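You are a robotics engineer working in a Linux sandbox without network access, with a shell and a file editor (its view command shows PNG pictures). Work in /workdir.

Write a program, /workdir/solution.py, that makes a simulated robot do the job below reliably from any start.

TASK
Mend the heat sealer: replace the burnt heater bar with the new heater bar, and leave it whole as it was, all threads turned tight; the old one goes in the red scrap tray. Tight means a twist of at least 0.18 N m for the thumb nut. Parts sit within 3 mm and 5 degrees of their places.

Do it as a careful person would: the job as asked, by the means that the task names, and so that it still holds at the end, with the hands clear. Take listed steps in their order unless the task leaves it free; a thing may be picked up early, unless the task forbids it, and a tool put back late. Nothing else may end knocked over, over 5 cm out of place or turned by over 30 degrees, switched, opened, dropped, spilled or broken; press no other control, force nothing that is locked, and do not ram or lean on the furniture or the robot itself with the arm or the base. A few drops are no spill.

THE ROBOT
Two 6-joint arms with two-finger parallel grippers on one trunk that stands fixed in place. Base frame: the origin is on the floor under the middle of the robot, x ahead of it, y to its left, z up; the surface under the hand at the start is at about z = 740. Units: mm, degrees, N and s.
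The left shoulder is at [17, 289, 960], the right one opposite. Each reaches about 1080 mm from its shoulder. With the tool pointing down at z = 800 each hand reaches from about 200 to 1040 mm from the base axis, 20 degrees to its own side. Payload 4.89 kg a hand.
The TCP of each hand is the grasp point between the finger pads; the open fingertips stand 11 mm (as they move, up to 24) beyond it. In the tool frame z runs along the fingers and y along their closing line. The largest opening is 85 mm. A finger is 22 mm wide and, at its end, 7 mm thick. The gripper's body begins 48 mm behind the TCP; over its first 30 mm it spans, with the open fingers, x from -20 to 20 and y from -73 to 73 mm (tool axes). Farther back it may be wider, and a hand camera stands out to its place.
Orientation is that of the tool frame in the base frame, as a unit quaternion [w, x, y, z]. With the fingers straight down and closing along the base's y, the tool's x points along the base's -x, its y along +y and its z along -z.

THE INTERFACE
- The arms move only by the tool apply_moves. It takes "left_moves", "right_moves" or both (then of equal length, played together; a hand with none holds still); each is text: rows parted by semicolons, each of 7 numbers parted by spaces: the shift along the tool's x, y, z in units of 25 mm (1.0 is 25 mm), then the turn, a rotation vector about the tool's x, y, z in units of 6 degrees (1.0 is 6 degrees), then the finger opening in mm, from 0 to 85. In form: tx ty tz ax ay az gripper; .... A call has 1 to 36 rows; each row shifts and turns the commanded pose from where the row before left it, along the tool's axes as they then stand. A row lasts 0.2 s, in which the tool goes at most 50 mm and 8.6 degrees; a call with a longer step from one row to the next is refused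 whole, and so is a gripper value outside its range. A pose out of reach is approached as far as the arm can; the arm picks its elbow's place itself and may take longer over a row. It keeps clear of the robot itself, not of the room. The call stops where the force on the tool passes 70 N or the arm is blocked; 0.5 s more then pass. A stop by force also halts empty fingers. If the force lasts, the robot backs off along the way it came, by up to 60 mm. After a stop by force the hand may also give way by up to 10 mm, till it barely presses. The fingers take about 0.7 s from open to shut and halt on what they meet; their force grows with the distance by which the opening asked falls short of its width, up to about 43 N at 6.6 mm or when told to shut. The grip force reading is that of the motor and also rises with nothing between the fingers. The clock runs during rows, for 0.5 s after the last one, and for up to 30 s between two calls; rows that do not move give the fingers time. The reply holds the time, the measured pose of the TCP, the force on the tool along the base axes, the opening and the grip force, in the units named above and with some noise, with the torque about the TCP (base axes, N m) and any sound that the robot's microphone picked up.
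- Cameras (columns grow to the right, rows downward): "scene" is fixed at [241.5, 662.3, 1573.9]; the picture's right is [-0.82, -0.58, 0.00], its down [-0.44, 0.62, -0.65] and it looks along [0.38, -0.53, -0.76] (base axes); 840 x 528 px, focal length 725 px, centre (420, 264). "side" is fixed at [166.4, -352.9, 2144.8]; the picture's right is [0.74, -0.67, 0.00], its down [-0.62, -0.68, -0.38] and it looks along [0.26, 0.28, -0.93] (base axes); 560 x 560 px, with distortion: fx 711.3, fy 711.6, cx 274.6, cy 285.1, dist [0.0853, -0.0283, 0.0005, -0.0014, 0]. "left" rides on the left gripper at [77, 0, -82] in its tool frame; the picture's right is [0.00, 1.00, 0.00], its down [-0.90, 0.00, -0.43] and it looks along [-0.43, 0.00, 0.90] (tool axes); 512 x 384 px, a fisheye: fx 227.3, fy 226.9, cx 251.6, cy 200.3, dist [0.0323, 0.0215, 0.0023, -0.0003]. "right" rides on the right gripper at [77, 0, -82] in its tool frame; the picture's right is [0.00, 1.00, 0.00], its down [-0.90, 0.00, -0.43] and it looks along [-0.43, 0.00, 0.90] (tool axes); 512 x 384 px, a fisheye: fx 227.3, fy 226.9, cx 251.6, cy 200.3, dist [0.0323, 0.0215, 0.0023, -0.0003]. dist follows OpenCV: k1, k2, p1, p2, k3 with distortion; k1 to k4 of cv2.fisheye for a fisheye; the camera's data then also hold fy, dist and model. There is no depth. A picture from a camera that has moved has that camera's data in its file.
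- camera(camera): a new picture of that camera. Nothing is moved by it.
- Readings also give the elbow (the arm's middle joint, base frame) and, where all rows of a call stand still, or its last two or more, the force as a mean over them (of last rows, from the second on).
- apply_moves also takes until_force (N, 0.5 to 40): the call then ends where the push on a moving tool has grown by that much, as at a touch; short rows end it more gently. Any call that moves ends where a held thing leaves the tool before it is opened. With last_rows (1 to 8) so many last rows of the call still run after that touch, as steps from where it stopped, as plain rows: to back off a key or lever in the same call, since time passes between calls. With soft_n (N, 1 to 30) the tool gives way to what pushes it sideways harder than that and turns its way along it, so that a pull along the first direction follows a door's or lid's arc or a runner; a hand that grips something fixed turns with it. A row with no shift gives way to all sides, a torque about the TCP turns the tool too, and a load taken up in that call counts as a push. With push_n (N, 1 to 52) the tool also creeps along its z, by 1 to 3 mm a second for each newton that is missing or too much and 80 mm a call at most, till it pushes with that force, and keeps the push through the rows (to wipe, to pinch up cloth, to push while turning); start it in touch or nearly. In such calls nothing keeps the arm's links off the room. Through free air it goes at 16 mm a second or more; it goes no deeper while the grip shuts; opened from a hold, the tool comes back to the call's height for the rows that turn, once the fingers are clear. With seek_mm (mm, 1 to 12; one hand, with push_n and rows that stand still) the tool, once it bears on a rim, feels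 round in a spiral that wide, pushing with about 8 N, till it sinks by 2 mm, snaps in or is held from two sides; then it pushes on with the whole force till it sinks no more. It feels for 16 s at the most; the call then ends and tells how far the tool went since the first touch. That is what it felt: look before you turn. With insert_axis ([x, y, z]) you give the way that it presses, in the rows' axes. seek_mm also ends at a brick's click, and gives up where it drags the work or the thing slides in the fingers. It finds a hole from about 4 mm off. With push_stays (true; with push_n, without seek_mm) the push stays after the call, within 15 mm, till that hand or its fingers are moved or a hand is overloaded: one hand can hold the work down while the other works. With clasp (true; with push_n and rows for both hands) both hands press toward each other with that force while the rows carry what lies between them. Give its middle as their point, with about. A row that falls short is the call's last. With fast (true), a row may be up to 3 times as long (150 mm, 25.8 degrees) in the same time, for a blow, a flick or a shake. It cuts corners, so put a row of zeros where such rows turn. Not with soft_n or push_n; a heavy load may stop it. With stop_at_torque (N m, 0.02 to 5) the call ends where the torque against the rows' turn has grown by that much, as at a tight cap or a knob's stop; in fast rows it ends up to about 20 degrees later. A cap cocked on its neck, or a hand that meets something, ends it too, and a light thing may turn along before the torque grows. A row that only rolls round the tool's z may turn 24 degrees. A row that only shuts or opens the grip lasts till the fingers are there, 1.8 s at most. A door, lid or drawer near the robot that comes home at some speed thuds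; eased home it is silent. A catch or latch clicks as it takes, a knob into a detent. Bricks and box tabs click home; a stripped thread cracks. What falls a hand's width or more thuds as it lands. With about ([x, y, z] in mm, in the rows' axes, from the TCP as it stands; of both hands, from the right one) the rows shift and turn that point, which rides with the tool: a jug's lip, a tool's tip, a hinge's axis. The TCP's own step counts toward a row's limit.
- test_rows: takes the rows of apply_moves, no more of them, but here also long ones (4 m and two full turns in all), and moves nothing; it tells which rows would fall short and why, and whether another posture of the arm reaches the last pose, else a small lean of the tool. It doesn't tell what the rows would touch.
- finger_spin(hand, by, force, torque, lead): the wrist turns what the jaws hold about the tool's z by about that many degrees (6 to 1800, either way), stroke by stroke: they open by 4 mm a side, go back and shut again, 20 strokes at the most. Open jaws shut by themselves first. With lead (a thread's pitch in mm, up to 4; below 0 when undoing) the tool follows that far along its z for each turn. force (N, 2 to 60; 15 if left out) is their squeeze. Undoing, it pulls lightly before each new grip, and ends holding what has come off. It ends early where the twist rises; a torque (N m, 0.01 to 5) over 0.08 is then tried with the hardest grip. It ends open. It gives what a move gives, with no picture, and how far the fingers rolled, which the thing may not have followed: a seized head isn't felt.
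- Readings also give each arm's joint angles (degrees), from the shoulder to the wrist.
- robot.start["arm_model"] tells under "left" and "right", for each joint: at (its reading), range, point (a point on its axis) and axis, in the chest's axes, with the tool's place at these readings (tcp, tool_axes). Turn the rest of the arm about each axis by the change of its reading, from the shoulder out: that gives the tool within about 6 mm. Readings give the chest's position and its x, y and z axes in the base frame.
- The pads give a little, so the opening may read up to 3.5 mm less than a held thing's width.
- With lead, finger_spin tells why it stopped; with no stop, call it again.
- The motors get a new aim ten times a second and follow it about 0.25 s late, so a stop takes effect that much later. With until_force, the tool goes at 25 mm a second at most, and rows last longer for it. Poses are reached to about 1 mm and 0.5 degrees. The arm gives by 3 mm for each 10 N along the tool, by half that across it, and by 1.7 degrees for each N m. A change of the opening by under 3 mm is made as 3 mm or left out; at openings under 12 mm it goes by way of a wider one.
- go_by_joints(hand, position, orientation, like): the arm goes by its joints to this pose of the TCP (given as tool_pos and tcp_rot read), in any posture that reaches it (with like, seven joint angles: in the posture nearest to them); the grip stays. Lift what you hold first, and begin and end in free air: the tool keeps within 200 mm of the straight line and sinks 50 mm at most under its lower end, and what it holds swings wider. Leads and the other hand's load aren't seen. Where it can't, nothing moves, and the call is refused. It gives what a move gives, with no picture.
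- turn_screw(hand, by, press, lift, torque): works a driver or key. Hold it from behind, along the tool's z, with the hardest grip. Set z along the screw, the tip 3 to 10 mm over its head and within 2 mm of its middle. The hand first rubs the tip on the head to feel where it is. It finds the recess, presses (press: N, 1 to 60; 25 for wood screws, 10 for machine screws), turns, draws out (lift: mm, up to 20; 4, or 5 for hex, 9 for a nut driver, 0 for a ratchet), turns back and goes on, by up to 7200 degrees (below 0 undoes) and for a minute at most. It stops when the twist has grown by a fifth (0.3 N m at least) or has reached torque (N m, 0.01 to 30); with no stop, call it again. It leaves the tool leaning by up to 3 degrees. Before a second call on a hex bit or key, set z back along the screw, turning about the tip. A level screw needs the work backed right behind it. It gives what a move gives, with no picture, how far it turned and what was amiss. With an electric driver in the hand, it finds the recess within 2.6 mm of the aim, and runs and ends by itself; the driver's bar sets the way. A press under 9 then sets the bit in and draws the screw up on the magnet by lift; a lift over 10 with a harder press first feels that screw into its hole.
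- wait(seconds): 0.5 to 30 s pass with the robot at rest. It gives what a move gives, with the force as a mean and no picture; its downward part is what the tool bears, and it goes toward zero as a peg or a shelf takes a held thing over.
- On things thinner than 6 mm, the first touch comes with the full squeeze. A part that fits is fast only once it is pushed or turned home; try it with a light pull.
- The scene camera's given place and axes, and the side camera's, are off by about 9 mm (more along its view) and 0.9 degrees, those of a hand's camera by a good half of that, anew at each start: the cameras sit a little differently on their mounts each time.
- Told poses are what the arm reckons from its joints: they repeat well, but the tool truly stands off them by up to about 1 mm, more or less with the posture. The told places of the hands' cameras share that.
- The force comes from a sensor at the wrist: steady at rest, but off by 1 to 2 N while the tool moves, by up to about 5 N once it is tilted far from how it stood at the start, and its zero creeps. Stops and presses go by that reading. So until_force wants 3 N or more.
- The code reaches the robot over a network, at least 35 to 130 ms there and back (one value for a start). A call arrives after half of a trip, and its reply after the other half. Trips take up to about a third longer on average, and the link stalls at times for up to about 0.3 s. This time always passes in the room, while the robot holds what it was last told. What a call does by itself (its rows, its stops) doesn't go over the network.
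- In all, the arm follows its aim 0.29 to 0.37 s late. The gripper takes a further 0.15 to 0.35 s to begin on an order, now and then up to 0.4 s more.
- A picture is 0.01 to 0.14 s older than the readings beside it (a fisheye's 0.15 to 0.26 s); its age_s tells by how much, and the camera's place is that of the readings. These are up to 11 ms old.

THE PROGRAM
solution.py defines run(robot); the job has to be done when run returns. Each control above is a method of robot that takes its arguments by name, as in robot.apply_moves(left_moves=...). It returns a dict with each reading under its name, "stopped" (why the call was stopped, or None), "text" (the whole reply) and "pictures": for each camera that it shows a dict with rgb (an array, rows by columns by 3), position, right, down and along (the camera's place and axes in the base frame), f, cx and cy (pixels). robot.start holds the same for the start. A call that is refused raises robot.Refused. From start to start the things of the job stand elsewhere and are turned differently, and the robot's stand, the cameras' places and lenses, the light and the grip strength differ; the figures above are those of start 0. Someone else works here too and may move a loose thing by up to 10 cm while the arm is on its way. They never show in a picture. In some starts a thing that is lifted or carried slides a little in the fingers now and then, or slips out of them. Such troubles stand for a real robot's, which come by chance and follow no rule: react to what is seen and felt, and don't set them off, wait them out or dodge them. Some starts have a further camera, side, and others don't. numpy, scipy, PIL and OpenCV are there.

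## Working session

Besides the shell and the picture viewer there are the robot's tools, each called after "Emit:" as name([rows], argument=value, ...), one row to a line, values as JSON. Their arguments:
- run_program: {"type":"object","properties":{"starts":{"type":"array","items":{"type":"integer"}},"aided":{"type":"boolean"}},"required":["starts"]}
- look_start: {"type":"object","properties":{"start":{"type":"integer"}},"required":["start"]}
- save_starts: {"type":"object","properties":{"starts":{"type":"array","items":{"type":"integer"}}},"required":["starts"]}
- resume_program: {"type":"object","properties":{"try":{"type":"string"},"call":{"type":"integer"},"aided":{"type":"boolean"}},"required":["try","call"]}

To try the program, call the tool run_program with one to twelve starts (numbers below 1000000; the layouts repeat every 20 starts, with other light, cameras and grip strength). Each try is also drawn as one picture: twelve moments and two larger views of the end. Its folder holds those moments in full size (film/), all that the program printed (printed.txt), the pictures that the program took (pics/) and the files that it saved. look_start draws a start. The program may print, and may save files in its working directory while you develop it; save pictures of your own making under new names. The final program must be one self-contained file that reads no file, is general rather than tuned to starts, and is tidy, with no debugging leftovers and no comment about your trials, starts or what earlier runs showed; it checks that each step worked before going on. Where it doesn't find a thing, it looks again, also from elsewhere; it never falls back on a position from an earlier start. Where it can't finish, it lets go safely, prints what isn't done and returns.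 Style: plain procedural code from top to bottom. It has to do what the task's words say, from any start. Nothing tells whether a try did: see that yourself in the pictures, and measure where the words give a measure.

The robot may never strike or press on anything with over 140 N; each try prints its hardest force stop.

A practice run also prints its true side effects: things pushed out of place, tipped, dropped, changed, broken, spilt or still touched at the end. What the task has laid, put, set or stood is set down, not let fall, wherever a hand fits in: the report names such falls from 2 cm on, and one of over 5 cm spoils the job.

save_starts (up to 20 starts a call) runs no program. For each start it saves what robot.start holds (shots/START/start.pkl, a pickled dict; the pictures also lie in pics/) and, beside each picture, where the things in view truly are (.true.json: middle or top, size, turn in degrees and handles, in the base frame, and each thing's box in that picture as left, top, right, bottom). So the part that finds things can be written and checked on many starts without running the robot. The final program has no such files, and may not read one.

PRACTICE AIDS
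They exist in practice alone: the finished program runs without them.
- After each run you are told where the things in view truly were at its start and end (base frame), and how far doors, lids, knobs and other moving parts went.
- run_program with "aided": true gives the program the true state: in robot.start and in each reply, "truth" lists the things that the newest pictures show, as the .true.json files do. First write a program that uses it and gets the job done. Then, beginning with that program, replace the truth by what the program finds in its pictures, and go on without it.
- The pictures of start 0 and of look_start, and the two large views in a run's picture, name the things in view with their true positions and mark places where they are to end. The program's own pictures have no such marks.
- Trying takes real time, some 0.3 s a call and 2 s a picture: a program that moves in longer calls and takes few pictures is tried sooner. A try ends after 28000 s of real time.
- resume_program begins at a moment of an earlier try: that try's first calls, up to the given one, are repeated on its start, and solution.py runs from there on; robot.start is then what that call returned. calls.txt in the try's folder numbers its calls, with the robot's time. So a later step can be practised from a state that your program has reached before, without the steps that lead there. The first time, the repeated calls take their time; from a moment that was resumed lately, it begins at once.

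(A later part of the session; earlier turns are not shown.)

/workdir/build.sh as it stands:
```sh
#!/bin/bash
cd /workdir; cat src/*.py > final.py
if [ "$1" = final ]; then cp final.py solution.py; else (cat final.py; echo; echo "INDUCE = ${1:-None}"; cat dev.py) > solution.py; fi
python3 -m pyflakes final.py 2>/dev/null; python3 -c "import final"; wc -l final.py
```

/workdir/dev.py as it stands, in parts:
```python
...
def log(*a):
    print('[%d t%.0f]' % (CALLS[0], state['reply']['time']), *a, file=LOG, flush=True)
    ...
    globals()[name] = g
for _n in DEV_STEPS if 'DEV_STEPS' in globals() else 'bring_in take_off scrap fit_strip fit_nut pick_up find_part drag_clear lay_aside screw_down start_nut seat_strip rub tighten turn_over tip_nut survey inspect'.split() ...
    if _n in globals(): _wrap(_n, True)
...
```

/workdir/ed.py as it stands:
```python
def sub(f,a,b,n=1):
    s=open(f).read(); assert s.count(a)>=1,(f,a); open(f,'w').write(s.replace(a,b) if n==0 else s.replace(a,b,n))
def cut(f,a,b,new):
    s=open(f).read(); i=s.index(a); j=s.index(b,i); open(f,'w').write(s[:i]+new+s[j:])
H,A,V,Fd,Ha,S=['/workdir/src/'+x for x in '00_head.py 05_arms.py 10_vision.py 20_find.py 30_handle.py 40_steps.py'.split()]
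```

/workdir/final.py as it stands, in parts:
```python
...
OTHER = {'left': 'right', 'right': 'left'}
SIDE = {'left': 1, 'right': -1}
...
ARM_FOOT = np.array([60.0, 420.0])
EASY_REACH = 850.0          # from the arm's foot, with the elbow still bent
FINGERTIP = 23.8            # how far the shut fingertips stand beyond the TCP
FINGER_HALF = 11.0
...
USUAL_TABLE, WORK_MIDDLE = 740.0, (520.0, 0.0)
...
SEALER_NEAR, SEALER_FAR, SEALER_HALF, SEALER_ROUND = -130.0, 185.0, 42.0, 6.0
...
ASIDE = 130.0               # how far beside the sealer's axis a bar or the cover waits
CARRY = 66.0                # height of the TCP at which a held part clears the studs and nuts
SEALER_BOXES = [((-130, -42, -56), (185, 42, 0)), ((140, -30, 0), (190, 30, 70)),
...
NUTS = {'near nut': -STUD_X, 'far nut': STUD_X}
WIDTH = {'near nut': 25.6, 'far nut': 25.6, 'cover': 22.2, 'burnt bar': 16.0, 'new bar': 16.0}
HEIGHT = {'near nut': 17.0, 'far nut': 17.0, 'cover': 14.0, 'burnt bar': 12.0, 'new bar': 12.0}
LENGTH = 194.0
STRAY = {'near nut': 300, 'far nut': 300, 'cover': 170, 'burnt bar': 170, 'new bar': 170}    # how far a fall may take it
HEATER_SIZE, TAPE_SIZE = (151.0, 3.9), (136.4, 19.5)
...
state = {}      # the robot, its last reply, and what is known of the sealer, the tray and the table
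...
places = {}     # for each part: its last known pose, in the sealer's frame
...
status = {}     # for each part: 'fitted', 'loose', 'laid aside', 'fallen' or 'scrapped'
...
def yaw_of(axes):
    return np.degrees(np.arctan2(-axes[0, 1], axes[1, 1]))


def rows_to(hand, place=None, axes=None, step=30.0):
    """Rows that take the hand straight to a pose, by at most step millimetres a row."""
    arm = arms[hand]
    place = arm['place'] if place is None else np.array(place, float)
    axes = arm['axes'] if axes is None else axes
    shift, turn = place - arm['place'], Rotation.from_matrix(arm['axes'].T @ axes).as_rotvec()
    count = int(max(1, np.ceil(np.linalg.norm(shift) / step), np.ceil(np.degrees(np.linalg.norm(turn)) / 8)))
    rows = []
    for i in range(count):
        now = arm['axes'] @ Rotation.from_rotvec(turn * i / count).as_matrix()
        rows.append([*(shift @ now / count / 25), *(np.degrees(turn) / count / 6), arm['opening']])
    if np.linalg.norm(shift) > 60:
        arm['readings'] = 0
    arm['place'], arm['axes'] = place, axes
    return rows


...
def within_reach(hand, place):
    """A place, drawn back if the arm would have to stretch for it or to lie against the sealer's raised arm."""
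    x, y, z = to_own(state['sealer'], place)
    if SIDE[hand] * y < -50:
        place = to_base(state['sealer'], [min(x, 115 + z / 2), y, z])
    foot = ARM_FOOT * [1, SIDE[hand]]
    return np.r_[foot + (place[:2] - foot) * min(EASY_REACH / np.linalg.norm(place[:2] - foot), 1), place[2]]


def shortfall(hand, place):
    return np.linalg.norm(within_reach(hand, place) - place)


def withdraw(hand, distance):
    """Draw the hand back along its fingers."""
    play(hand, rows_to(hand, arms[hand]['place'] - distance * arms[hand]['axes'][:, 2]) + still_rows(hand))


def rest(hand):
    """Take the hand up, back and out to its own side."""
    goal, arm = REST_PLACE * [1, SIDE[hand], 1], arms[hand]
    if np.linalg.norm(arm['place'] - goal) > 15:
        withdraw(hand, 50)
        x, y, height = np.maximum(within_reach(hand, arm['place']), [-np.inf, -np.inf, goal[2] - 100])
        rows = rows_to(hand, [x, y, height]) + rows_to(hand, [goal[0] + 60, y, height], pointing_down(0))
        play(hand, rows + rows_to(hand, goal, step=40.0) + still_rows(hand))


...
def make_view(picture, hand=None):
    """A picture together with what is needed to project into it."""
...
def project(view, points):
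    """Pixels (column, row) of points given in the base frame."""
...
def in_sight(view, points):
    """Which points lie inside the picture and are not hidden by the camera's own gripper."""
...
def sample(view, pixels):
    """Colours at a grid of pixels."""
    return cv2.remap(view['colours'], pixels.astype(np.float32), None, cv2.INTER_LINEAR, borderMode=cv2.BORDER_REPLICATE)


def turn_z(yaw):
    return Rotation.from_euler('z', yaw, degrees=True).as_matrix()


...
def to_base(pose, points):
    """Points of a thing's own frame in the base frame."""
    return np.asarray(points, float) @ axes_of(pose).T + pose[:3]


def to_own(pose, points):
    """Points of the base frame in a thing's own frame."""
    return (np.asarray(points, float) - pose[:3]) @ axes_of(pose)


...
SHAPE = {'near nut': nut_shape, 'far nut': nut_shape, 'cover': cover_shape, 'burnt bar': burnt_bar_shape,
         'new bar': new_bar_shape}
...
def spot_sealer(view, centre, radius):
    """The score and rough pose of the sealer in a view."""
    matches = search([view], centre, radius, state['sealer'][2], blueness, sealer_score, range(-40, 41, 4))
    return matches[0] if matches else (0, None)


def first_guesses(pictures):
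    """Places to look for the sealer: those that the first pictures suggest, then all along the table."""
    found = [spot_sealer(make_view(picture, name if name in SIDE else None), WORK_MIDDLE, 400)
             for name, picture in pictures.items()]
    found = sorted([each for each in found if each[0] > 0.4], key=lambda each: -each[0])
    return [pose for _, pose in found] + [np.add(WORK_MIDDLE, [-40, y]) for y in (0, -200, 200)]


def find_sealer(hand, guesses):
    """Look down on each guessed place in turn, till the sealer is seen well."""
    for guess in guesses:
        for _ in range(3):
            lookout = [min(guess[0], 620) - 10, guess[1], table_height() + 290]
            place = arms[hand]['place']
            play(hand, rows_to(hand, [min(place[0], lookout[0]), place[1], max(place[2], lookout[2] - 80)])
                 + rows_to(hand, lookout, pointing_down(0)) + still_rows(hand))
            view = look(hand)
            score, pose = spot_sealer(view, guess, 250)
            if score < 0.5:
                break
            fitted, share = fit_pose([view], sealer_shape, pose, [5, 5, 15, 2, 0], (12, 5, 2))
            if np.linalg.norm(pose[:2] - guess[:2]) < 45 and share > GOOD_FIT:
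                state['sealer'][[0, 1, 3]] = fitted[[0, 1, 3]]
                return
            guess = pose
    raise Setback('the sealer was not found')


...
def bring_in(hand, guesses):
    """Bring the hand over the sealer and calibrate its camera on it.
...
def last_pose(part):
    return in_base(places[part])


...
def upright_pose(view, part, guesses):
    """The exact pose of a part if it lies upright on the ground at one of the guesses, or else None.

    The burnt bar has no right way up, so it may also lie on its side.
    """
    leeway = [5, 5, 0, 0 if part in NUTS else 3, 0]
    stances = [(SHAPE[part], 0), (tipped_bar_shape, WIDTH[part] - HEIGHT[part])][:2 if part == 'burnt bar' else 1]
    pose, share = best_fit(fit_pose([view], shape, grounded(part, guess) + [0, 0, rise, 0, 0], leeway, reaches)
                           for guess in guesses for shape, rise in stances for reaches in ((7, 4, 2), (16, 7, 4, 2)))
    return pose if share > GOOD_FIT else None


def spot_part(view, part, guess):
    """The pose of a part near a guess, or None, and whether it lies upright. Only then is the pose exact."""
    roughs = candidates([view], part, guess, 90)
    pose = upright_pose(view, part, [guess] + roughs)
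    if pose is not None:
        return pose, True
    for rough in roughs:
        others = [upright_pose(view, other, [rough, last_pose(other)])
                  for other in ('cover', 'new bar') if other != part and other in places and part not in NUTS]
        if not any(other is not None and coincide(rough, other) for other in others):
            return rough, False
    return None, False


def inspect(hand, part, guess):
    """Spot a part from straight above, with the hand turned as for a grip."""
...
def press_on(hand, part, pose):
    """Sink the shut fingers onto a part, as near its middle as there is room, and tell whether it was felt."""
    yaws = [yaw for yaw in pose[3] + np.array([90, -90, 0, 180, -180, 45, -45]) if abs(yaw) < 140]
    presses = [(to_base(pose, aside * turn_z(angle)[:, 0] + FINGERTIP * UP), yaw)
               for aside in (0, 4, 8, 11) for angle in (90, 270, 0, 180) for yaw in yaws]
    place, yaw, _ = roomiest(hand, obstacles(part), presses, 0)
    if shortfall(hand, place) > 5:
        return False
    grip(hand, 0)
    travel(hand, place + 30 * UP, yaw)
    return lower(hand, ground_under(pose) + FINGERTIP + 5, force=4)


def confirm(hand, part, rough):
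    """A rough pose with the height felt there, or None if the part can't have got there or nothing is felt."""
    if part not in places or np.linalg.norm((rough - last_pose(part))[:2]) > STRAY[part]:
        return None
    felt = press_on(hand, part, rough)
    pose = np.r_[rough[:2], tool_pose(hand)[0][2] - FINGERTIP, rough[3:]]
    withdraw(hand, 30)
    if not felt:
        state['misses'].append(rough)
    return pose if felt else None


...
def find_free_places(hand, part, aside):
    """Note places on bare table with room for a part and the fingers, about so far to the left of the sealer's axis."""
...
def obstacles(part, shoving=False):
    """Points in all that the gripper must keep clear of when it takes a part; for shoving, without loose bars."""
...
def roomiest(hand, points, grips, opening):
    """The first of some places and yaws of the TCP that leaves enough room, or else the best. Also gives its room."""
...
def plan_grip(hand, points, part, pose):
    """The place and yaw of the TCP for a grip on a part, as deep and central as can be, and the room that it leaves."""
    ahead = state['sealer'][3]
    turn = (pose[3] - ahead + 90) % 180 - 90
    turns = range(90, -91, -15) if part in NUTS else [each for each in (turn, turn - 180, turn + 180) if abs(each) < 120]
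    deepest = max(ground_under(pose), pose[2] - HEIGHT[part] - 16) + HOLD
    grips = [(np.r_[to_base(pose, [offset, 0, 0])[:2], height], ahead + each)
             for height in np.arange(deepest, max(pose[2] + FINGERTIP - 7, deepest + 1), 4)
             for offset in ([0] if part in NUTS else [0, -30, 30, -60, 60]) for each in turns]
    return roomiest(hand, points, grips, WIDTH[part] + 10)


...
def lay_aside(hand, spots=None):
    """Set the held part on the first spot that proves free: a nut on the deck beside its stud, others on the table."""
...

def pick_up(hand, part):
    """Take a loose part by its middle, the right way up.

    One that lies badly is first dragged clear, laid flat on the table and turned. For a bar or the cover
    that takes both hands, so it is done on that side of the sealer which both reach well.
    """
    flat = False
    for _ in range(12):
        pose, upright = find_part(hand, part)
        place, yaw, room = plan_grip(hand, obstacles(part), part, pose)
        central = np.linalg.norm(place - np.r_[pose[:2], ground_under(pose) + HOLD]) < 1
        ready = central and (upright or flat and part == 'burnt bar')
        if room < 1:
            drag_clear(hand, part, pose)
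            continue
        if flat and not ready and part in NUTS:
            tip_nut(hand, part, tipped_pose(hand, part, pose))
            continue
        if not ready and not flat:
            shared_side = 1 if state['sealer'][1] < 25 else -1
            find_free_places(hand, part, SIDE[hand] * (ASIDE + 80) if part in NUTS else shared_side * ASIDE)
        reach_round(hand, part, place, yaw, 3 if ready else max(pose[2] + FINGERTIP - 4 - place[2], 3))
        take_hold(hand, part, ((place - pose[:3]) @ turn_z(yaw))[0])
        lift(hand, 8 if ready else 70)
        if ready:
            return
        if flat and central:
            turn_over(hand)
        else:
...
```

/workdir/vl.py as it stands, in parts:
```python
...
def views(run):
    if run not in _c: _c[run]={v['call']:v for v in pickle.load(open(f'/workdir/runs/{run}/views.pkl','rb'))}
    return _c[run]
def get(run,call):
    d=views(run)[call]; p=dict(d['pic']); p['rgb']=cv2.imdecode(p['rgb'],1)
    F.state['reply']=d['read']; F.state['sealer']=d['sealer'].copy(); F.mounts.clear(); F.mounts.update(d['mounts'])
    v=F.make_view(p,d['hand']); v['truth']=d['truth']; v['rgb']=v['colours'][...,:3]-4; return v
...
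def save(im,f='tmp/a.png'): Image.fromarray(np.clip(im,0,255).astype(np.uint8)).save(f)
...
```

View /workdir/tmp/a.png

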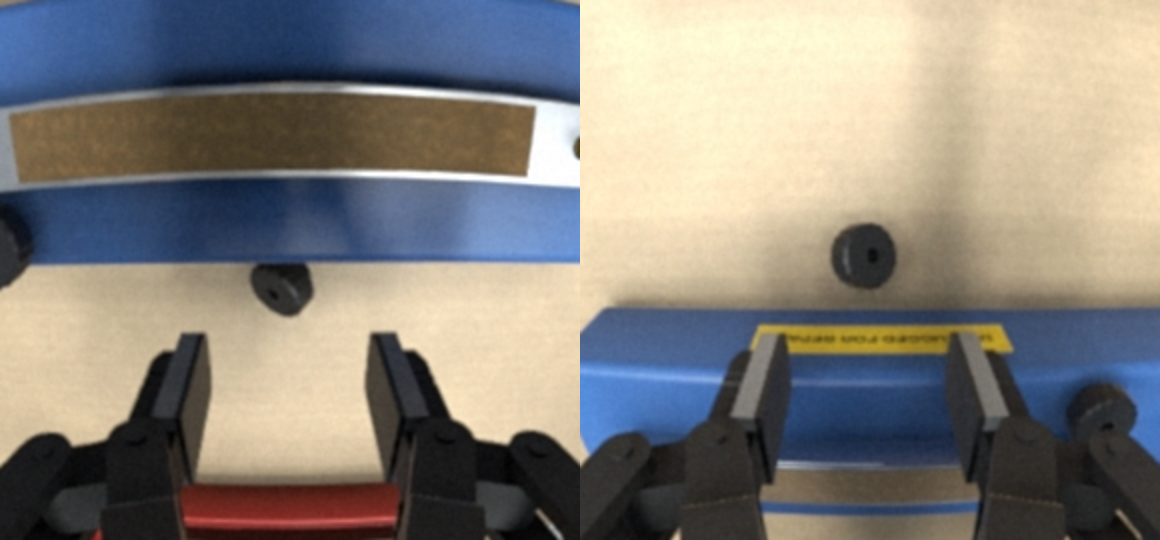

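```bash
cd /workdir && cat > e1.py <<'E'
from ed import *
sub(A,'''    """Rows that take the hand straight to a pose, by at most step millimetres a row."""''',
'''    """Rows that take the hand straight to a pose, by at most step millimetres a row. The wrist never turns past its back."""''')
sub(A,'''    count = int(max(1,''','''    if abs(yaw_of(axes) - yaw_of(arm['axes'])) > 180:
        turn *= 1 - 2 * np.pi / np.linalg.norm(turn)
    count = int(max(1,''')
sub(Fd,'''    place, yaw, _ = roomiest(hand, obstacles(part), presses, 0)
    if shortfall(hand, place) > 5:
        return False
''','''    place, yaw, room = roomiest(hand, obstacles(part), presses, 0)
    if room < -4:
        return False
''')
sub(Ha,'''    ahead = state['sealer'][3]
    turn = (pose[3] - ahead + 90) % 180 - 90
    turns = range(90, -91, -15) if part in NUTS else [each for each in (turn, turn - 180, turn + 180) if abs(each) < 120]
''','''    ahead = state['sealer'][3]
    if part in NUTS:
        turns = np.arange(90, -91, -15) * (1 if to_own(state['sealer'], pose[:3])[1] < SEALER_HALF else -1)
    else:
        turn = (pose[3] - ahead + 90) % 180 - 90
        turns = [each for each in (turn, turn - 180, turn + 180) if abs(each) < 120]
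''')
E
python3 e1.py; ./build.sh; cat > t37.py <<'E'
import numpy as np, final as F
np.set_printoptions(precision=0,suppress=True,linewidth=190)
F.state.update(sealer=np.array([530,-50,796,0,0.]),bumps=[],tray=np.array([540,210,755,0,0.]))
for p in F.HEIGHT:
    F.places[p]=np.array([F.NUTS.get(p,0),0,F.HEIGHT[p]+14*(p in F.NUTS),0,0.]); F.status[p]='fitted'
pts=F.obstacles('near nut')
for hand in ('right','left'):
  print(hand)
  for y in (56,62,70,80,95,110):
    row=[]
    for x in (60,90,110,125,140,160,180,200):
        pose=np.array([530+x,-50+y,757,0,0.])
        yaws = [yaw for yaw in pose[3] + np.array([90, -90, 0, 180, -180, 45, -45]) if abs(yaw) < 140]
        presses = [(F.to_base(pose, aside * F.turn_z(angle)[:, 0] + F.FINGERTIP * F.UP), yaw) for aside in (0, 4, 8, 11) for angle in (90, 270, 0, 180) for yaw in yaws]
        row.append('%4.0f/%4.0f'%(F.roomiest(hand,pts,presses,0)[2],F.plan_grip(hand,pts,'near nut',pose)[2]))
    print(y,*row)
E
python3 t37.py
```

```text
1561 final.py
right
56    3/  -2    0/  -9   -0/ -18   -7/ -34  -16/ -48  -27/ -77  -27/ -97  -27/-117
62    3/   2    3/  -6   -0/ -17   -7/ -34  -22/ -48  -55/ -71  -75/ -91  -95/-111
70    3/   3    3/  -2    2/ -12   -7/ -30  -22/ -48  -47/ -68  -67/ -88  -87/-108
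80    3/   3    3/   3    3/  -5   -4/ -21  -22/ -38  -42/ -58  -62/ -78  -82/ -98
95    3/   3    3/   3    3/  -5   -4/ -20  -19/ -35  -39/ -55  -59/ -75  -79/ -95
110    3/   3    3/   3    3/  -5   -4/ -20  -19/ -35  -39/ -55  -59/ -75  -79/ -95
left
56    3/  -2    0/  -9   -0/ -10   -0/ -10   -3/ -10   -8/ -19   -8/ -19   -8/ -19
62    3/   2    3/  -6    2/  -9   -0/ -10   -0/ -10   -2/ -13   -2/ -13   -2/ -13
70    3/   3    3/  -2    3/  -4    1/  -7    1/ -10    1/ -10    1/ -10    1/ -10
80    3/   3    3/   3    3/   3    3/   2    3/   0    3/  -0    3/  -0    3/  -0
95    3/   3    3/   3    3/   3    3/   3    3/   3    3/   3    3/   3    3/   3
110    3/   3    3/   3    3/   3    3/   3    3/   3    3/   3    3/   3    3/   3
```

```bash
cd /workdir && cat > e2.py <<'E'
from ed import *
sub(A,'''def withdraw(hand''','''def is_for_other(hand, pose):
    """Whether a place is out of this hand's reach and nearer to the other's."""
    return shortfall(hand, pose[:3]) > shortfall(OTHER[hand], pose[:3]) + 1


def withdraw(hand''')
sub(Fd,'''        return None
    felt = press_on''','''        return None
    if is_for_other(hand, rough):
        return rough
    felt = press_on''')
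sub(Ha,'''def pick_up(hand''','''def bring_nearer(hand, part):
    """Take a part that the other hand can't reach, and lay it where that hand can."""
    rest(OTHER[hand])
    bring_in(hand, [state['sealer']])
    find_free_places(hand, part, SIDE[hand] * ASIDE)
    pick_up(hand, part)
    lay_aside(hand)
    rest(hand)


def pick_up(hand''')
sub(Ha,'''        if room < 1:
            drag_clear''','''        if is_for_other(hand, pose):
            bring_nearer(OTHER[hand], part)
            continue
        if room < 1:
            drag_clear''')
sub('dev.py','tip_nut survey','tip_nut bring_nearer survey')
E
python3 e2.py;  ./build.sh "dict(most=1, strip=0.0, nut=0.35, seed=3)"
```

```text
1581 final.py
```

Emit:
run_program(starts=[2,4,6,8,10,13,14,17], aided=true)

```text
start 2: the program ran to its end; ended at 1196 s after 553 calls; force stops 0; side effects: none; picture: runs/025_start2/film.png
truly, at the start (base frame, mm): new heater bar middle [602.0, -211.0, 746.0], turned 28.0 degrees; jaw cover middle [530.0, -50.0, 803.0], turned -90.0 degrees; thumb nut middle [445.0, -50.0, 818.0], turned -90.0 degrees; thumb nut middle [615.0, -50.0, 818.0], turned -90.0 degrees; red scrap tray top [540.0, 210.0, 744.0], turned -90.0 degrees; heat sealer arm middle [776.0, -50.0, 986.0], turned to 120.0 degrees (shut 0.0, open 120.0); red scrap tray middle [540.0, 210.0, 755.0], turned -90.0 degrees; returned heat sealer middle [557.0, -50.0, 801.0], turned -90.0 degrees; leaflet middle [872.0, 338.0, 873.0], turned -109.0 degrees
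truly, at the end (base frame, mm): new heater bar middle [530.0, -50.0, 802.0], turned 90.0 degrees; jaw cover middle [529.0, -50.0, 803.0], turned -90.0 degrees; thumb nut middle [445.0, -50.0, 818.0], turned -136.0 degrees; thumb nut middle [615.0, -50.0, 818.0], turned -139.0 degrees; burnt heater bar middle [542.0, 210.0, 750.0], turned -90.0 degrees; red scrap tray top [540.0, 210.0, 744.0], turned -90.0 degrees
truly, parts that move: heat sealer arm turns from 0 (shut) to 120 (open) degrees: 120 at the start, 120 to 120 on the way, 120 at the end
drop near  call 301
Setback: the near nut slipped out of the fingers.
The sealer is mended.
time 1196.4 calls 553

start 4: the program ran to its end; ended at 1051 s after 503 calls; force stops 0; side effects: none; picture: runs/025_start4/film.png
truly, at the start (base frame, mm): new heater bar middle [522.0, -211.0, 746.0], turned -118.0 degrees; jaw cover middle [530.0, -50.0, 803.0], turned -90.0 degrees; thumb nut middle [445.0, -50.0, 818.0], turned -90.0 degrees; thumb nut middle [615.0, -50.0, 818.0], turned -90.0 degrees; red scrap tray top [540.0, 210.0, 744.0], turned -90.0 degrees; heat sealer arm middle [776.0, -50.0, 986.0], turned to 120.0 degrees (shut 0.0, open 120.0); red scrap tray middle [540.0, 210.0, 755.0], turned -90.0 degrees; returned heat sealer middle [557.0, -50.0, 801.0], turned -90.0 degrees; leaflet middle [877.0, 316.0, 873.0], turned -104.0 degrees
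truly, at the end (base frame, mm): new heater bar middle [530.0, -50.0, 802.0], turned -90.0 degrees; jaw cover middle [530.0, -50.0, 803.0], turned -90.0 degrees; thumb nut middle [445.0, -50.0, 818.0], turned -156.0 degrees; thumb nut middle [615.0, -51.0, 818.0], turned -160.0 degrees; burnt heater bar middle [542.0, 211.0, 750.0], turned -90.0 degrees; red scrap tray top [540.0, 210.0, 744.0], turned -90.0 degrees
truly, parts that move: heat sealer arm turns from 0 (shut) to 120 (open) degrees: 120 at the start, 120 to 120 on the way, 120 at the end
drop far n call 396
Setback: the far nut slipped out of the fingers.
The sealer is mended.
time 1051.1 calls 503

start 6: the program ran to its end; ended at 1201 s after 560 calls; force stops 0; side effects: none; picture: runs/025_start6/film.png
truly, at the start (base frame, mm): new heater bar middle [552.0, -104.0, 746.0], turned 35.0 degrees; jaw cover middle [530.0, 50.0, 803.0], turned -90.0 degrees; thumb nut middle [445.0, 50.0, 818.0], turned -90.0 degrees; thumb nut middle [615.0, 50.0, 818.0], turned -90.0 degrees; red scrap tray top [540.0, 310.0, 744.0], turned -90.0 degrees; heat sealer arm middle [776.0, 50.0, 986.0], turned to 120.0 degrees (shut 0.0, open 120.0); returned heat sealer middle [558.0, 50.0, 801.0], turned -90.0 degrees; red scrap tray middle [540.0, 310.0, 755.0], turned -90.0 degrees; leaflet middle [868.0, 410.0, 873.0], turned -99.0 degrees
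truly, at the end (base frame, mm): new heater bar middle [530.0, 50.0, 802.0], turned 90.0 degrees; jaw cover middle [530.0, 50.0, 803.0], turned -90.0 degrees; thumb nut middle [445.0, 50.0, 818.0], turned 18.0 degrees; thumb nut middle [615.0, 50.0, 818.0], turned 25.0 degrees; burnt heater bar middle [546.0, 311.0, 750.0], turned -90.0 degrees; red scrap tray top [540.0, 310.0, 744.0], turned -90.0 degrees
truly, parts that move: heat sealer arm turns from 0 (shut) to 120 (open) degrees: 120 at the start, 120 to 120 on the way, 120 at the end
drop near  call 311
Setback: the near nut slipped out of the fingers.
drop far n call 454
Setback: the far nut slipped out of the fingers.
The sealer is mended.
time 1200.9 calls 560

start 8: the program ran to its end; ended at 1026 s after 489 calls; force stops 0; side effects: none; picture: runs/025_start8/film.png
truly, at the start (base frame, mm): new heater bar middle [478.0, -194.0, 746.0], turned 102.0 degrees; jaw cover middle [530.0, 0.0, 803.0], turned -90.0 degrees; thumb nut middle [445.0, 0.0, 818.0], turned -90.0 degrees; thumb nut middle [615.0, 0.0, 818.0], turned -90.0 degrees; red scrap tray top [540.0, 260.0, 744.0], turned -90.0 degrees; heat sealer arm middle [776.0, 0.0, 986.0], turned to 120.0 degrees (shut 0.0, open 120.0); red scrap tray middle [540.0, 260.0, 755.0], turned -90.0 degrees; returned heat sealer middle [558.0, 0.0, 801.0], turned -90.0 degrees; leaflet middle [834.0, 428.0, 873.0], turned -90.0 degrees
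truly, at the end (base frame, mm): new heater bar middle [530.0, 0.0, 802.0], turned 90.0 degrees; jaw cover middle [530.0, 0.0, 803.0], turned -90.0 degrees; thumb nut middle [445.0, 0.0, 818.0], turned -26.0 degrees; thumb nut middle [615.0, 0.0, 818.0], turned -162.0 degrees; burnt heater bar middle [543.0, 265.0, 750.0], turned -90.0 degrees; red scrap tray top [540.0, 260.0, 744.0], turned -90.0 degrees
truly, parts that move: heat sealer arm turns from 0 (shut) to 120 (open) degrees: 120 at the start, 120 to 120 on the way, 120 at the end
The sealer is mended.
time 1025.9 calls 489

start 10: the program ran to its end; ended at 1470 s after 687 calls; force stops 0; side effects: none; picture: runs/025_start10/film.png
truly, at the start (base frame, mm): new heater bar middle [502.0, -167.0, 746.0], turned 153.0 degrees; jaw cover middle [430.0, 50.0, 803.0], turned -90.0 degrees; thumb nut middle [345.0, 50.0, 818.0], turned -90.0 degrees; thumb nut middle [515.0, 50.0, 818.0], turned -90.0 degrees; red scrap tray top [440.0, 310.0, 744.0], turned -90.0 degrees; heat sealer arm middle [676.0, 50.0, 986.0], turned to 120.0 degrees (shut 0.0, open 120.0); leaflet middle [726.0, 441.0, 873.0], turned -75.0 degrees; returned heat sealer middle [458.0, 50.0, 801.0], turned -90.0 degrees; red scrap tray middle [440.0, 310.0, 755.0], turned -90.0 degrees; taped carton middle [850.0, -500.0, 810.0], turned -93.0 degrees
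truly, at the end (base frame, mm): new heater bar middle [430.0, 49.0, 802.0], turned 90.0 degrees; jaw cover middle [430.0, 50.0, 803.0], turned -90.0 degrees; thumb nut middle [345.0, 50.0, 818.0], turned 85.0 degrees; thumb nut middle [515.0, 49.0, 818.0], turned 24.0 degrees; burnt heater bar middle [441.0, 312.0, 750.0], turned -90.0 degrees; red scrap tray top [440.0, 310.0, 744.0], turned -90.0 degrees; red scrap tray middle [440.0, 310.0, 755.0], turned -90.0 degrees
truly, parts that move: heat sealer arm turns from 0 (shut) to 120 (open) degrees: 120 at the start, 120 to 120 on the way, 120 at the end
drop near  call 311
Setback: the near nut slipped out of the fingers.
Setback: there is no free place on the table.
Setback: there is no free place on the table.
Setback: there is no free place on the table.
Setback: there is no free place on the table.
Setback: there is no free place on the table.
Setback: there is no free place on the table.
Setback: there is no free place on the table.
Setback: there is no free place on the table.
The sealer is mended.
time 1470.1 calls 687

start 13: the program ran to its end; ended at 1998 s after 1086 calls; force stops 0; side effects: none; picture: runs/025_start13/film.png
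truly, at the start (base frame, mm): new heater bar middle [569.0, -225.0, 746.0], turned -171.0 degrees; jaw cover middle [580.0, 0.0, 803.0], turned -90.0 degrees; thumb nut middle [495.0, 0.0, 818.0], turned -90.0 degrees; thumb nut middle [665.0, 0.0, 818.0], turned -90.0 degrees; red scrap tray top [590.0, 260.0, 744.0], turned -90.0 degrees; red scrap tray middle [590.0, 260.0, 755.0], turned -90.0 degrees; heat sealer arm middle [826.0, 0.0, 986.0], turned to 120.0 degrees (shut 0.0, open 120.0); returned heat sealer middle [608.0, 0.0, 801.0], turned -90.0 degrees; leaflet middle [879.0, 381.0, 873.0], turned -89.0 degrees
truly, at the end (base frame, mm): new heater bar middle [580.0, 0.0, 802.0], turned -90.0 degrees; jaw cover middle [580.0, 0.0, 803.0], turned -90.0 degrees; thumb nut middle [770.0, 194.0, 753.0], turned 1.0 degrees; thumb nut middle [664.0, 29.0, 804.0], turned -131.0 degrees; burnt heater bar middle [594.0, 261.0, 750.0], turned -90.0 degrees; red scrap tray top [590.0, 260.0, 744.0], turned -90.0 degrees
truly, parts that move: heat sealer arm turns from 0 (shut) to 120 (open) degrees: 120 at the start, 120 to 120 on the way, 120 at the end
drop far n call 169
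Setback: the far nut slipped out of the fingers.
Setback: the burnt bar slipped out of the fingers.
drop near  call 400
Setback: the near nut slipped out of the fingers.
Setback: the near nut was not found.
Setback: the near nut was not found.
Setback: the near nut was not found.
Setback: the near nut was not found.
Setback: the near nut was not found.
Setback: the near nut was not found.
Setback: the near nut was not found.
Setback: the near nut was not found.
Setback: the near nut was not found.
Not finished: 10 attempts failed. The parts are left so: {'near nut': 'fallen', 'far nut': 'laid aside', 'cover': 'fitted', 'burnt bar': 'scrapped', 'new bar': 'fitted'}.
time 1998.2 calls 1086

start 14: the program ran to its end; ended at 1070 s after 501 calls; force stops 0; side effects: none; picture: runs/025_start14/film.png
truly, at the start (base frame, mm): new heater bar middle [537.0, -112.0, 746.0], turned -83.0 degrees; jaw cover middle [430.0, 0.0, 803.0], turned -90.0 degrees; thumb nut middle [345.0, 0.0, 818.0], turned -90.0 degrees; thumb nut middle [515.0, 0.0, 818.0], turned -90.0 degrees; red scrap tray top [440.0, 260.0, 744.0], turned -90.0 degrees; heat sealer arm middle [676.0, 0.0, 986.0], turned to 120.0 degrees (shut 0.0, open 120.0); leaflet middle [765.0, 317.0, 873.0], turned -90.0 degrees; returned heat sealer middle [458.0, 0.0, 801.0], turned -90.0 degrees; red scrap tray middle [440.0, 260.0, 755.0], turned -90.0 degrees
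truly, at the end (base frame, mm): new heater bar middle [430.0, 0.0, 802.0], turned -90.0 degrees; jaw cover middle [430.0, -1.0, 803.0], turned -90.0 degrees; thumb nut middle [345.0, 0.0, 818.0], turned 20.0 degrees; thumb nut middle [515.0, -1.0, 818.0], turned -154.0 degrees; burnt heater bar middle [443.0, 264.0, 750.0], turned -90.0 degrees; red scrap tray top [440.0, 260.0, 744.0], turned -90.0 degrees; red scrap tray middle [440.0, 260.0, 755.0], turned -90.0 degrees
truly, parts that move: heat sealer arm turns from 0 (shut) to 120 (open) degrees: 120 at the start, 120 to 120 on the way, 120 at the end
Setback: the new bar slipped out of the fingers.
The sealer is mended.
time 1069.5 calls 501

start 17: the program ran to its end; ended at 1069 s after 483 calls; force stops 0; side effects: none; picture: runs/025_start17/film.png
truly, at the start (base frame, mm): new heater bar middle [533.0, -212.0, 746.0], turned 77.0 degrees; jaw cover middle [530.0, -50.0, 803.0], turned -90.0 degrees; thumb nut middle [445.0, -50.0, 818.0], turned -90.0 degrees; thumb nut middle [615.0, -50.0, 818.0], turned -90.0 degrees; red scrap tray top [540.0, 210.0, 744.0], turned -90.0 degrees; heat sealer arm middle [776.0, -50.0, 986.0], turned to 120.0 degrees (shut 0.0, open 120.0); red scrap tray middle [540.0, 210.0, 755.0], turned -90.0 degrees; returned heat sealer middle [557.0, -50.0, 801.0], turned -90.0 degrees; leaflet middle [817.0, 317.0, 873.0], turned -99.0 degrees
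truly, at the end (base frame, mm): new heater bar middle [530.0, -50.0, 802.0], turned 90.0 degrees; jaw cover middle [530.0, -50.0, 803.0], turned -90.0 degrees; thumb nut middle [445.0, -50.0, 818.0], turned 158.0 degrees; thumb nut middle [615.0, -50.0, 818.0], turned 17.0 degrees; burnt heater bar middle [544.0, 209.0, 750.0], turned -90.0 degrees; red scrap tray top [540.0, 210.0, 744.0], turned -90.0 degrees
truly, parts that move: heat sealer arm turns from 0 (shut) to 120 (open) degrees: 120 at the start, 120 to 120 on the way, 120 at the end
The sealer is mended.
time 1068.6 calls 483
```

```bash
cd /workdir && ./lg.sh 025_start10 310 385 | grep -v "spot_sealer" | cut -c1-150 | head -40; echo; ./lg.sh 025_start13 398 480 | cut -c1-150 | head -40
```

```text
[311] INDUCED DROP near nut
[311] >> fit_nut (right, near nut)
[314] cam thu[263, 185, 748]y63.0 t180
[320] r n36 {uf: 4} [345.5, 50.8, 844.1] yaw-0.0 F [0.2, 0.9, 0.8] w 0.0 STOP32
[321] feel (right, [345.0 50.5 827.1 0.0 0. ]) -> -6.8
[321] is_seated (right, near nut) -> False
[321] >> survey (right, near nut, [345.5 50.3 813.1 90.1 0. ])
[331] spot_part -> ([267.5 184.3 757.1 0. 0. ], False)
[334] r n36 {uf: 4} [267.3, 182, 790.2] yaw-70.0 F [0.1, 0.9, 1.1] w 0.0
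[335] r n11 {uf: 4} [267.4, 182, 780.9] yaw-70.0 F [0, 0.3, 1.4] w 0.0 STOP7
[336] confirm (right, near nut, [267.5 184.3 757.1 0. 0. ]) -> [267.5 184.3 757.1 0. 0. ]
[339] >> fit_nut (right, near nut)
[345] spot_part -> ([266.1 184.4 757.1 0. 0. ], False)
[348] r n36 {uf: 4} [267.9, 185.3, 790.1] yaw-71.6 F [-0.4, 0.4, 0.1] w 0.0
[349] r n11 {uf: 4} [268, 185.2, 780.9] yaw-71.6 F [-0.1, 0.2, 1.1] w 0.0 STOP7
[350] confirm (right, near nut, [266.1 184.4 757.1 0. 0. ]) -> [266.1 184.4 757.1 0. 0. ]
[353] >> fit_nut (right, near nut)
[359] spot_part -> ([266. 184.3 757.1 0. 0. ], False)
[362] r n36 {uf: 4} [265.8, 184.4, 789.6] yaw-74.0 F [0.2, 0.7, 0] w 0.0
[363] r n11 {uf: 4} [265.9, 184.7, 781] yaw-74.0 F [0.1, 0.5, 1.3] w 0.0 STOP7
[364] confirm (right, near nut, [266. 184.3 757.1 0. 0. ]) -> [266. 184.3 757.2 0. 0. ]
[367] >> fit_nut (right, near nut)
[373] spot_part -> ([265.7 184.2 757.1 0. 0. ], False)
[376] r n36 {uf: 4} [266.1, 183.9, 789.9] yaw-73.0 F [-0.1, 0.4, 0.6] w 0.0
[377] r n11 {uf: 4} [266.3, 184.1, 780.9] yaw-73.0 F [0.1, 0.4, 1] w 0.0 STOP7
[378] confirm (right, near nut, [265.7 184.2 757.1 0. 0. ]) -> [265.7 184.2 757.1 0. 0. ]
[381] >> fit_nut (right, near nut)

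[398] r n3 {uf: 12} [493.1, 28, 830.1] yaw90.2 F [-0.1, -0.1, 0.1] w 26.0
[398] >> start_nut (right, near nut)
[400] INDUCED DROP near nut
[400] >> fit_nut (right, near nut)
[403] cam thu[770, 194, 753]y1.0 t90
[409] r n36 {uf: 4} [493.9, 0.1, 844.2] yaw-0.1 F [0.3, -0.1, 0.6] w 0.0 STOP31
[410] feel (right, [493.9 -0.1 827.1 0.1 0. ]) -> -6.7
[410] is_seated (right, near nut) -> False
[410] >> survey (right, near nut, [494.4 -0.1 813.1 90.2 0. ])
[417] >> survey (right, near nut, [ 579.4 -180.2 1016.1 ])
[424] >> survey (right, near nut, [ 598.9 -0.2 1016.1 ])
[431] >> survey (right, near nut, [ 598.4 169.8 1016.1 ])
[441] spot_part -> ([766.4 193.8 757.1 0. 0. ], False)
[441] confirm (right, near nut, [766.4 193.8 757.1 0. 0. ]) -> None
[441] >> survey (right, near nut, [ 709.7 -249.8 1016.1 ])
[448] >> survey (right, near nut, [ 489.8 -300.5 1016.1 ])
[455] >> survey (right, near nut, [ 469.2 -80.5 1016.1 ])
[462] >> survey (right, near nut, [ 468.5 129.4 1016.1 ])
[469] >> survey (right, near nut, [ 620.1 -400.1 1016.1 ])
[476] >> fit_nut (right, near nut)
```

```bash
cd /workdir && cat > t38.py <<'E'
from vl import *
import sys
def maps(r,c,aside):
    view=get(r,c); sealer=F.state['sealer']; side=np.sign(aside); step=4.
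    own = np.stack(np.broadcast_arrays(np.arange(-220, 260, step)[:, None], side * np.arange(60, 520, step)[None], -F.DECK), -1)
    grid = F.to_base(sealer, own); seen = F.in_sight(view, grid)
    col=F.sample(view, F.project(view, grid))
    tones = cv2.GaussianBlur(np.log(col), (0, 0), 0.8)
    hues = tones[..., :2] - tones[..., 1:]
    dev=np.abs(hues - np.median(hues[seen], 0)).max(-1)
    edgy = cv2.morphologyEx(tones[..., 1], cv2.MORPH_GRADIENT, np.ones((3, 3))) > 0.35
    m=np.dstack([dev>0.09,edgy,~seen])*255
    return np.hstack([view['rgb'][:360],cv2.resize(np.hstack([col,m]).astype(np.float32),None,fx=3,fy=3,interpolation=0)])
if __name__=='__main__':
    print([c for c in views('025_start10') if 330<c<480])
    save(maps('025_start10',339,-210))
E
python3 t38.py
```

```text
[331, 339, 342, 345, 353, 356, 359, 367, 370, 373, 381, 384, 387, 395, 398, 401, 409, 412, 415, 423, 426, 429, 437, 440, 443, 451, 465, 471, 473, 475]
```

View /workdir/tmp/a.png

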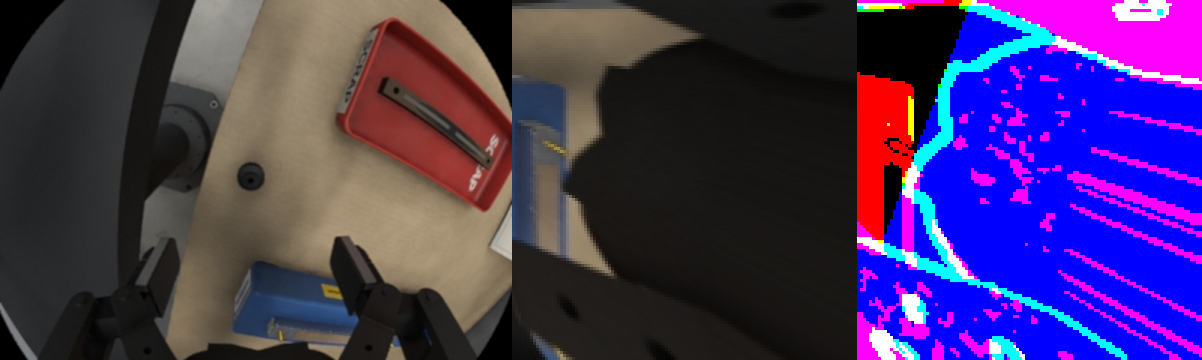

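```bash
cd /workdir && ./lg.sh 025_start10 328 343 all | grep " r n" | cut -c1-130; ./lg.sh 025_start10 444 480 all | grep " r n\|>>" | cut -c1-130 | head -30
```

```text
[329] r n2 [355.7, -49.1, 975.8] e [0. 0.1 0.1] yaw0.0 F [0, 0.8, 0] T [-0.1, 0, 0] w 44.8
[330] r n21 [267.2, 181.6, 835] e [-0.4 -0.7 -0.1] yaw-90.0 F [0.1, 0.7, 0.3] T [-0, 0, 0] w 44.8
[332] r n2 [267.2, 181.6, 835.1] e [0. 0. 0.1] yaw-90.0 F [0.2, 0.4, 0.5] T [-0, 0, 0] w 0.0
[333] r n29 [267, 182.2, 862.1] e [-0.6 -2.1 51.2] yaw-70.0 F [0, 0.2, -0.1] T [-0, -0, -0] w 0.0
[334] r n36 {uf: 4} [267.3, 182, 790.2] e [ 0.3 -0.2 21.3] yaw-70.0 F [0.1, 0.9, 1.1] T [-0.1, 0, 0] w 0.0
[335] r n11 {uf: 4} [267.4, 182, 780.9] e [ 0.4 -0.2 12. ] yaw-70.0 F [0, 0.3, 1.4] T [-0, 0, 0] w 0.0 STOP7
[336] r n4 [267.5, 182, 810.7] e [ 0.1 -0. -0.2] yaw-70.0 F [0, 0.5, -0.5] T [-0, 0, -0] w 0.0
[337] r n2 [267.5, 182, 810.7] e [0. 0. 0.] yaw-70.0 F [-0.2, 0.2, 0.1] T [-0, -0, -0] w 85.1
[338] r n21 [267.4, 181.8, 862.5] e [-162.9 311.3 -153.6] yaw-70.0 F [0, 0.2, -0.6] T [-0, -0, -0] w 85.1
[340] r n2 [267.4, 181.8, 862.3] e [ 0. 0. -0.2] yaw-70.0 F [0.3, 0.1, -0.6] T [-0, 0, -0] w 35.1
[341] r n14 [422.1, 50.4, 862.4] e [-0.2 -0.1 0.3] yaw-0.0 F [0.3, 0.8, 0.2] T [-0.1, 0, 0] w 35.1
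[343] r n2 [422.1, 50.4, 862.4] e [0. 0. 0.] yaw-0.0 F [0.6, 1.2, -0.1] T [-0.1, 0, -0] w 45.2
[444] r n2 [267.6, 184.7, 835.3] e [ 0.1 -0.1 0.2] yaw-90.5 F [-0.3, 0.4, 0.3] T [-0, -0, 0] w 0.0
[445] r n29 [269.8, 183.1, 861.7] e [ 2.2 -1.5 50.8] yaw-116.7 F [-0.3, 1, 0.3] T [-0.1, -0, -0] w 0.0
[446] r n36 {uf: 4} [269.3, 183.9, 789.7] e [-0.5 0.8 20.8] yaw-116.6 F [0.1, 0.1, 0.5] T [0, 0, 0] w 0.0
[447] r n11 {uf: 4} [269.4, 183.8, 781.1] e [-0.4 0.7 12.2] yaw-116.6 F [-0.5, 0.5, 1.1] T [-0, -0, -0] w 0.0 STOP7
[448] r n4 [269.7, 183.8, 810.8] e [ 0.1 0.1 -0.3] yaw-116.6 F [0.2, 0.5, -0.5] T [-0, 0, -0] w 0.0
[449] r n2 [269.7, 183.8, 810.8] e [0. 0. 0.] yaw-116.6 F [0, 0.5, -0.7] T [-0, -0, -0] w 84.7
[450] r n25 [428.4, -130.5, 1016] e [-1.4 -1. -0.1] yaw-0.6 F [-0.5, 0.5, 0.6] T [-0, -0, -0] w 84.7
[452] r n2 [428.4, -130.5, 1016] e [0. 0. 0.] yaw-0.6 F [-0.1, 0.7, 0.5] T [-0, -0, -0] w 35.9
[453] r n23 [266.7, 183.8, 802.1] e [-0.9 -0.8 0. ] yaw-89.8 F [0, 1, 0.2] T [-0.1, -0, -0] w 35.9
[454] r n3 [267.3, 185.1, 798.6] e [-0.3 0.5 0.5] yaw-89.8 F [0.1, 0.1, 0.5] T [0, 0, 0] w 35.9
[455] r n11 {uf: 6} [267.6, 185.1, 766.1] e [ 0.1 0.3 -0.5] yaw-89.8 F [-0.3, 0.7, 0.4] T [-0.1, -0, -0] w 35.9
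[456] r n2 [267.6, 185.2, 766.4] e [ 0.1 0.4 -0.2] yaw-90.3 F [-0.1, 0.5, 1] T [-0, 0, -0] w 26.0
[457] r n24 {uf: 12} [267.7, 184.9, 836.3] e [ 0.2 0.1 -0.3] yaw-90.3 F [0, 0.7, -0.2] T [-0, 0, -0] w 26.0
[457] >> lay_aside (right, ([ 429.7 -157.5 740.1 ], [ 425.6 -217.5 740.1 ], [ 369.7 -161.4 740.1 ]))
[458] r n31 [430.8, -156.8, 797] e [1.1 0.7 0.4] yaw90.0 F [-0.2, 0.3, 0.5] T [-0, -0, 0] w 26.0
[459] r n6 {uf: 6} [430.7, -156.8, 773.9] e [-0.1 0. 0.3] yaw90.0 F [0.3, 0.1, 0.5] T [0, 0, 0] w 26.0
[460] r n8 {uf: 5} [430.9, -156.5, 766.3] e [0.1 0.3 4.7] yaw90.0 F [0.2, 0.2, 1.3] T [0, 0, 0] w 26.0 STOP7
[461] r n2 [430.9, -156.5, 766.3] e [0. 0. 0.] yaw90.0 F [0, 0.1, 0.9] T [0, -0, 0] w 34.8
[462] r n4 [430.7, -156.8, 801.5] e [-0.2 -0.5 0.2] yaw90.0 F [-0.2, 0, 0] T [0, -0, -0] w 34.8
[462] >> find_part (right, near nut)
[462] >> inspect (right, near nut, [ 430.9 -156.5 756.8 90. 0. ])
[463] r n2 [430.7, -156.8, 801.5] e [0. 0. 0.] yaw90.0 F [0.1, 0.7, 0] T [-0, 0, -0] w 44.8
[464] r n7 [430.5, -156.8, 835] e [-0.4 -0.3 0.2] yaw90.0 F [0.1, 0.3, 0.6] T [-0, 0, -0] w 44.8
[466] r n2 [430.5, -156.8, 835] e [0. 0. 0.] yaw90.0 F [0.2, 0.2, 0.4] T [-0, 0, 0] w 0.0
[467] r n7 [433.3, -162.1, 810.5] e [ 0.4 0.4 -0.4] yaw90.0 F [0.5, 0.7, 0.7] T [-0, 0, -0] w 0.0
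[468] r n21 {uf: 4} [433.4, -162.2, 781] e [ 0.3 0.1 12.1] yaw90.0 F [-0.1, 0.9, 1.2] T [-0.1, -0, 0] w 0.0 STOP17
[469] r n4 [433.3, -162.3, 810.6] e [-0.1 0. -0.4] yaw90.0 F [0.4, 0.5, -0.1] T [-0, 0, -0] w 0.0
[470] r n28 [433.3, -162.8, 847.4] e [ 0.4 -0.3 0.2] yaw-80.0 F [0.2, 0.4, 0.7] T [-0, 0, 0] w 0.0
[472] r n15 [433.4, -162.3, 847.4] e [0.5 0.2 0.2] yaw-0.1 F [0.2, 0.3, 0.5] T [-0, 0, 0] w 0.0
[474] r n16 [433.1, -161.9, 847] e [ 0.2 0.6 -0.2] yaw79.9 F [-0.2, 0.2, 0.4] T [-0, -0, 0] w 0.0
```

```bash
cd /workdir && cat > e3.py <<'E'
from ed import *
sub(H,"STRAY = {'near nut': 300, 'far nut': 300, 'cover': 170, 'burnt bar': 170, 'new bar': 170}    # how far a fall may take it",
 "NUT_STRAY, STRIP_STRAY = 450.0, 170.0                       # how far a fall may take a nut, and a bar or the cover")
sub(Fd,'''    if part not in places or np.linalg.norm((rough - last_pose(part))[:2]) > STRAY[part]:
''','''    stray = NUT_STRAY if part in NUTS else STRIP_STRAY
    if part not in places or np.linalg.norm((rough - last_pose(part))[:2]) > stray:
''')
sub(H,"EASY_REACH = 850.0          # from the arm's foot, with the elbow still bent\n",
"EASY_REACH = 850.0          # from the arm's foot, with the elbow still bent\n")
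sub(H,"CARRY = 66.0 ","ACROSS = 115.0              # how far toward the hinge a hand may go when its arm reaches across the sealer\nCARRY = 66.0 ")
sub(A,"min(x, 115 + z / 2)","min(x, ACROSS + z / 2)")
sub(A,'''        x, y, height = np.maximum(within_reach(hand, arm['place']), [-np.inf, -np.inf, goal[2] - 100])
''','''        x, y, z = within_reach(hand, arm['place'])
        height = max(z, goal[2] - 100)
''')
sub(Fd,'''    stances = [(SHAPE[part], 0), (tipped_bar_shape, WIDTH[part] - HEIGHT[part])][:2 if part == 'burnt bar' else 1]
''','''    stances = [(SHAPE[part], 0)]
    if part == 'burnt bar':
        stances.append((tipped_bar_shape, WIDTH[part] - HEIGHT[part]))
''')
sub(Ha,'''            shared_side = 1 if state['sealer'][1] < 25 else -1
''','''            shared_side = SIDE['left' if state['sealer'][1] < 25 else 'right']
''')
# bring_in without guesses
cut(Fd,"def first_guesses(","def find_sealer(",'''def sealer_guesses():
    """Yield places to look for the sealer: where it was, where the first pictures show it, then all along the table."""
    if state['calibrated']:
        yield state['sealer']
    found = [spot_sealer(make_view(picture, name if name in SIDE else None), WORK_MIDDLE, 400)
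             for name, picture in state['robot'].start['pictures'].items()]
    yield from [pose for score, pose in sorted(found, key=lambda each: -each[0]) if score > 0.4]
    yield from [np.add(WORK_MIDDLE, [-40, y]) for y in (0, -200, 200)]


''')
E
grep -n "first_guesses\|bring_in\|find_sealer" src/*.py dev.py
```

```text
src/20_find.py:24:def first_guesses(pictures):
src/20_find.py:32:def find_sealer(hand, guesses):
src/20_find.py:84:def bring_in(hand, guesses):
src/20_find.py:91:    find_sealer(hand, guesses)
src/30_handle.py:205:    bring_in(hand, [state['sealer']])
src/40_steps.py:265:        persist(worker, bring_in, first_guesses(robot.start['pictures']))
src/40_steps.py:269:        persist(helper, bring_in, [state['sealer']])
src/40_steps.py:271:        persist(worker, bring_in, [state['sealer']])
dev.py:24:for _n in DEV_STEPS if 'DEV_STEPS' in globals() else 'bring_in take_off scrap fit_strip fit_nut pick_up find_part drag_clear lay_aside screw_down start_nut seat_strip rub tighten turn_over tip_nut bring_nearer survey inspect'.split():
```

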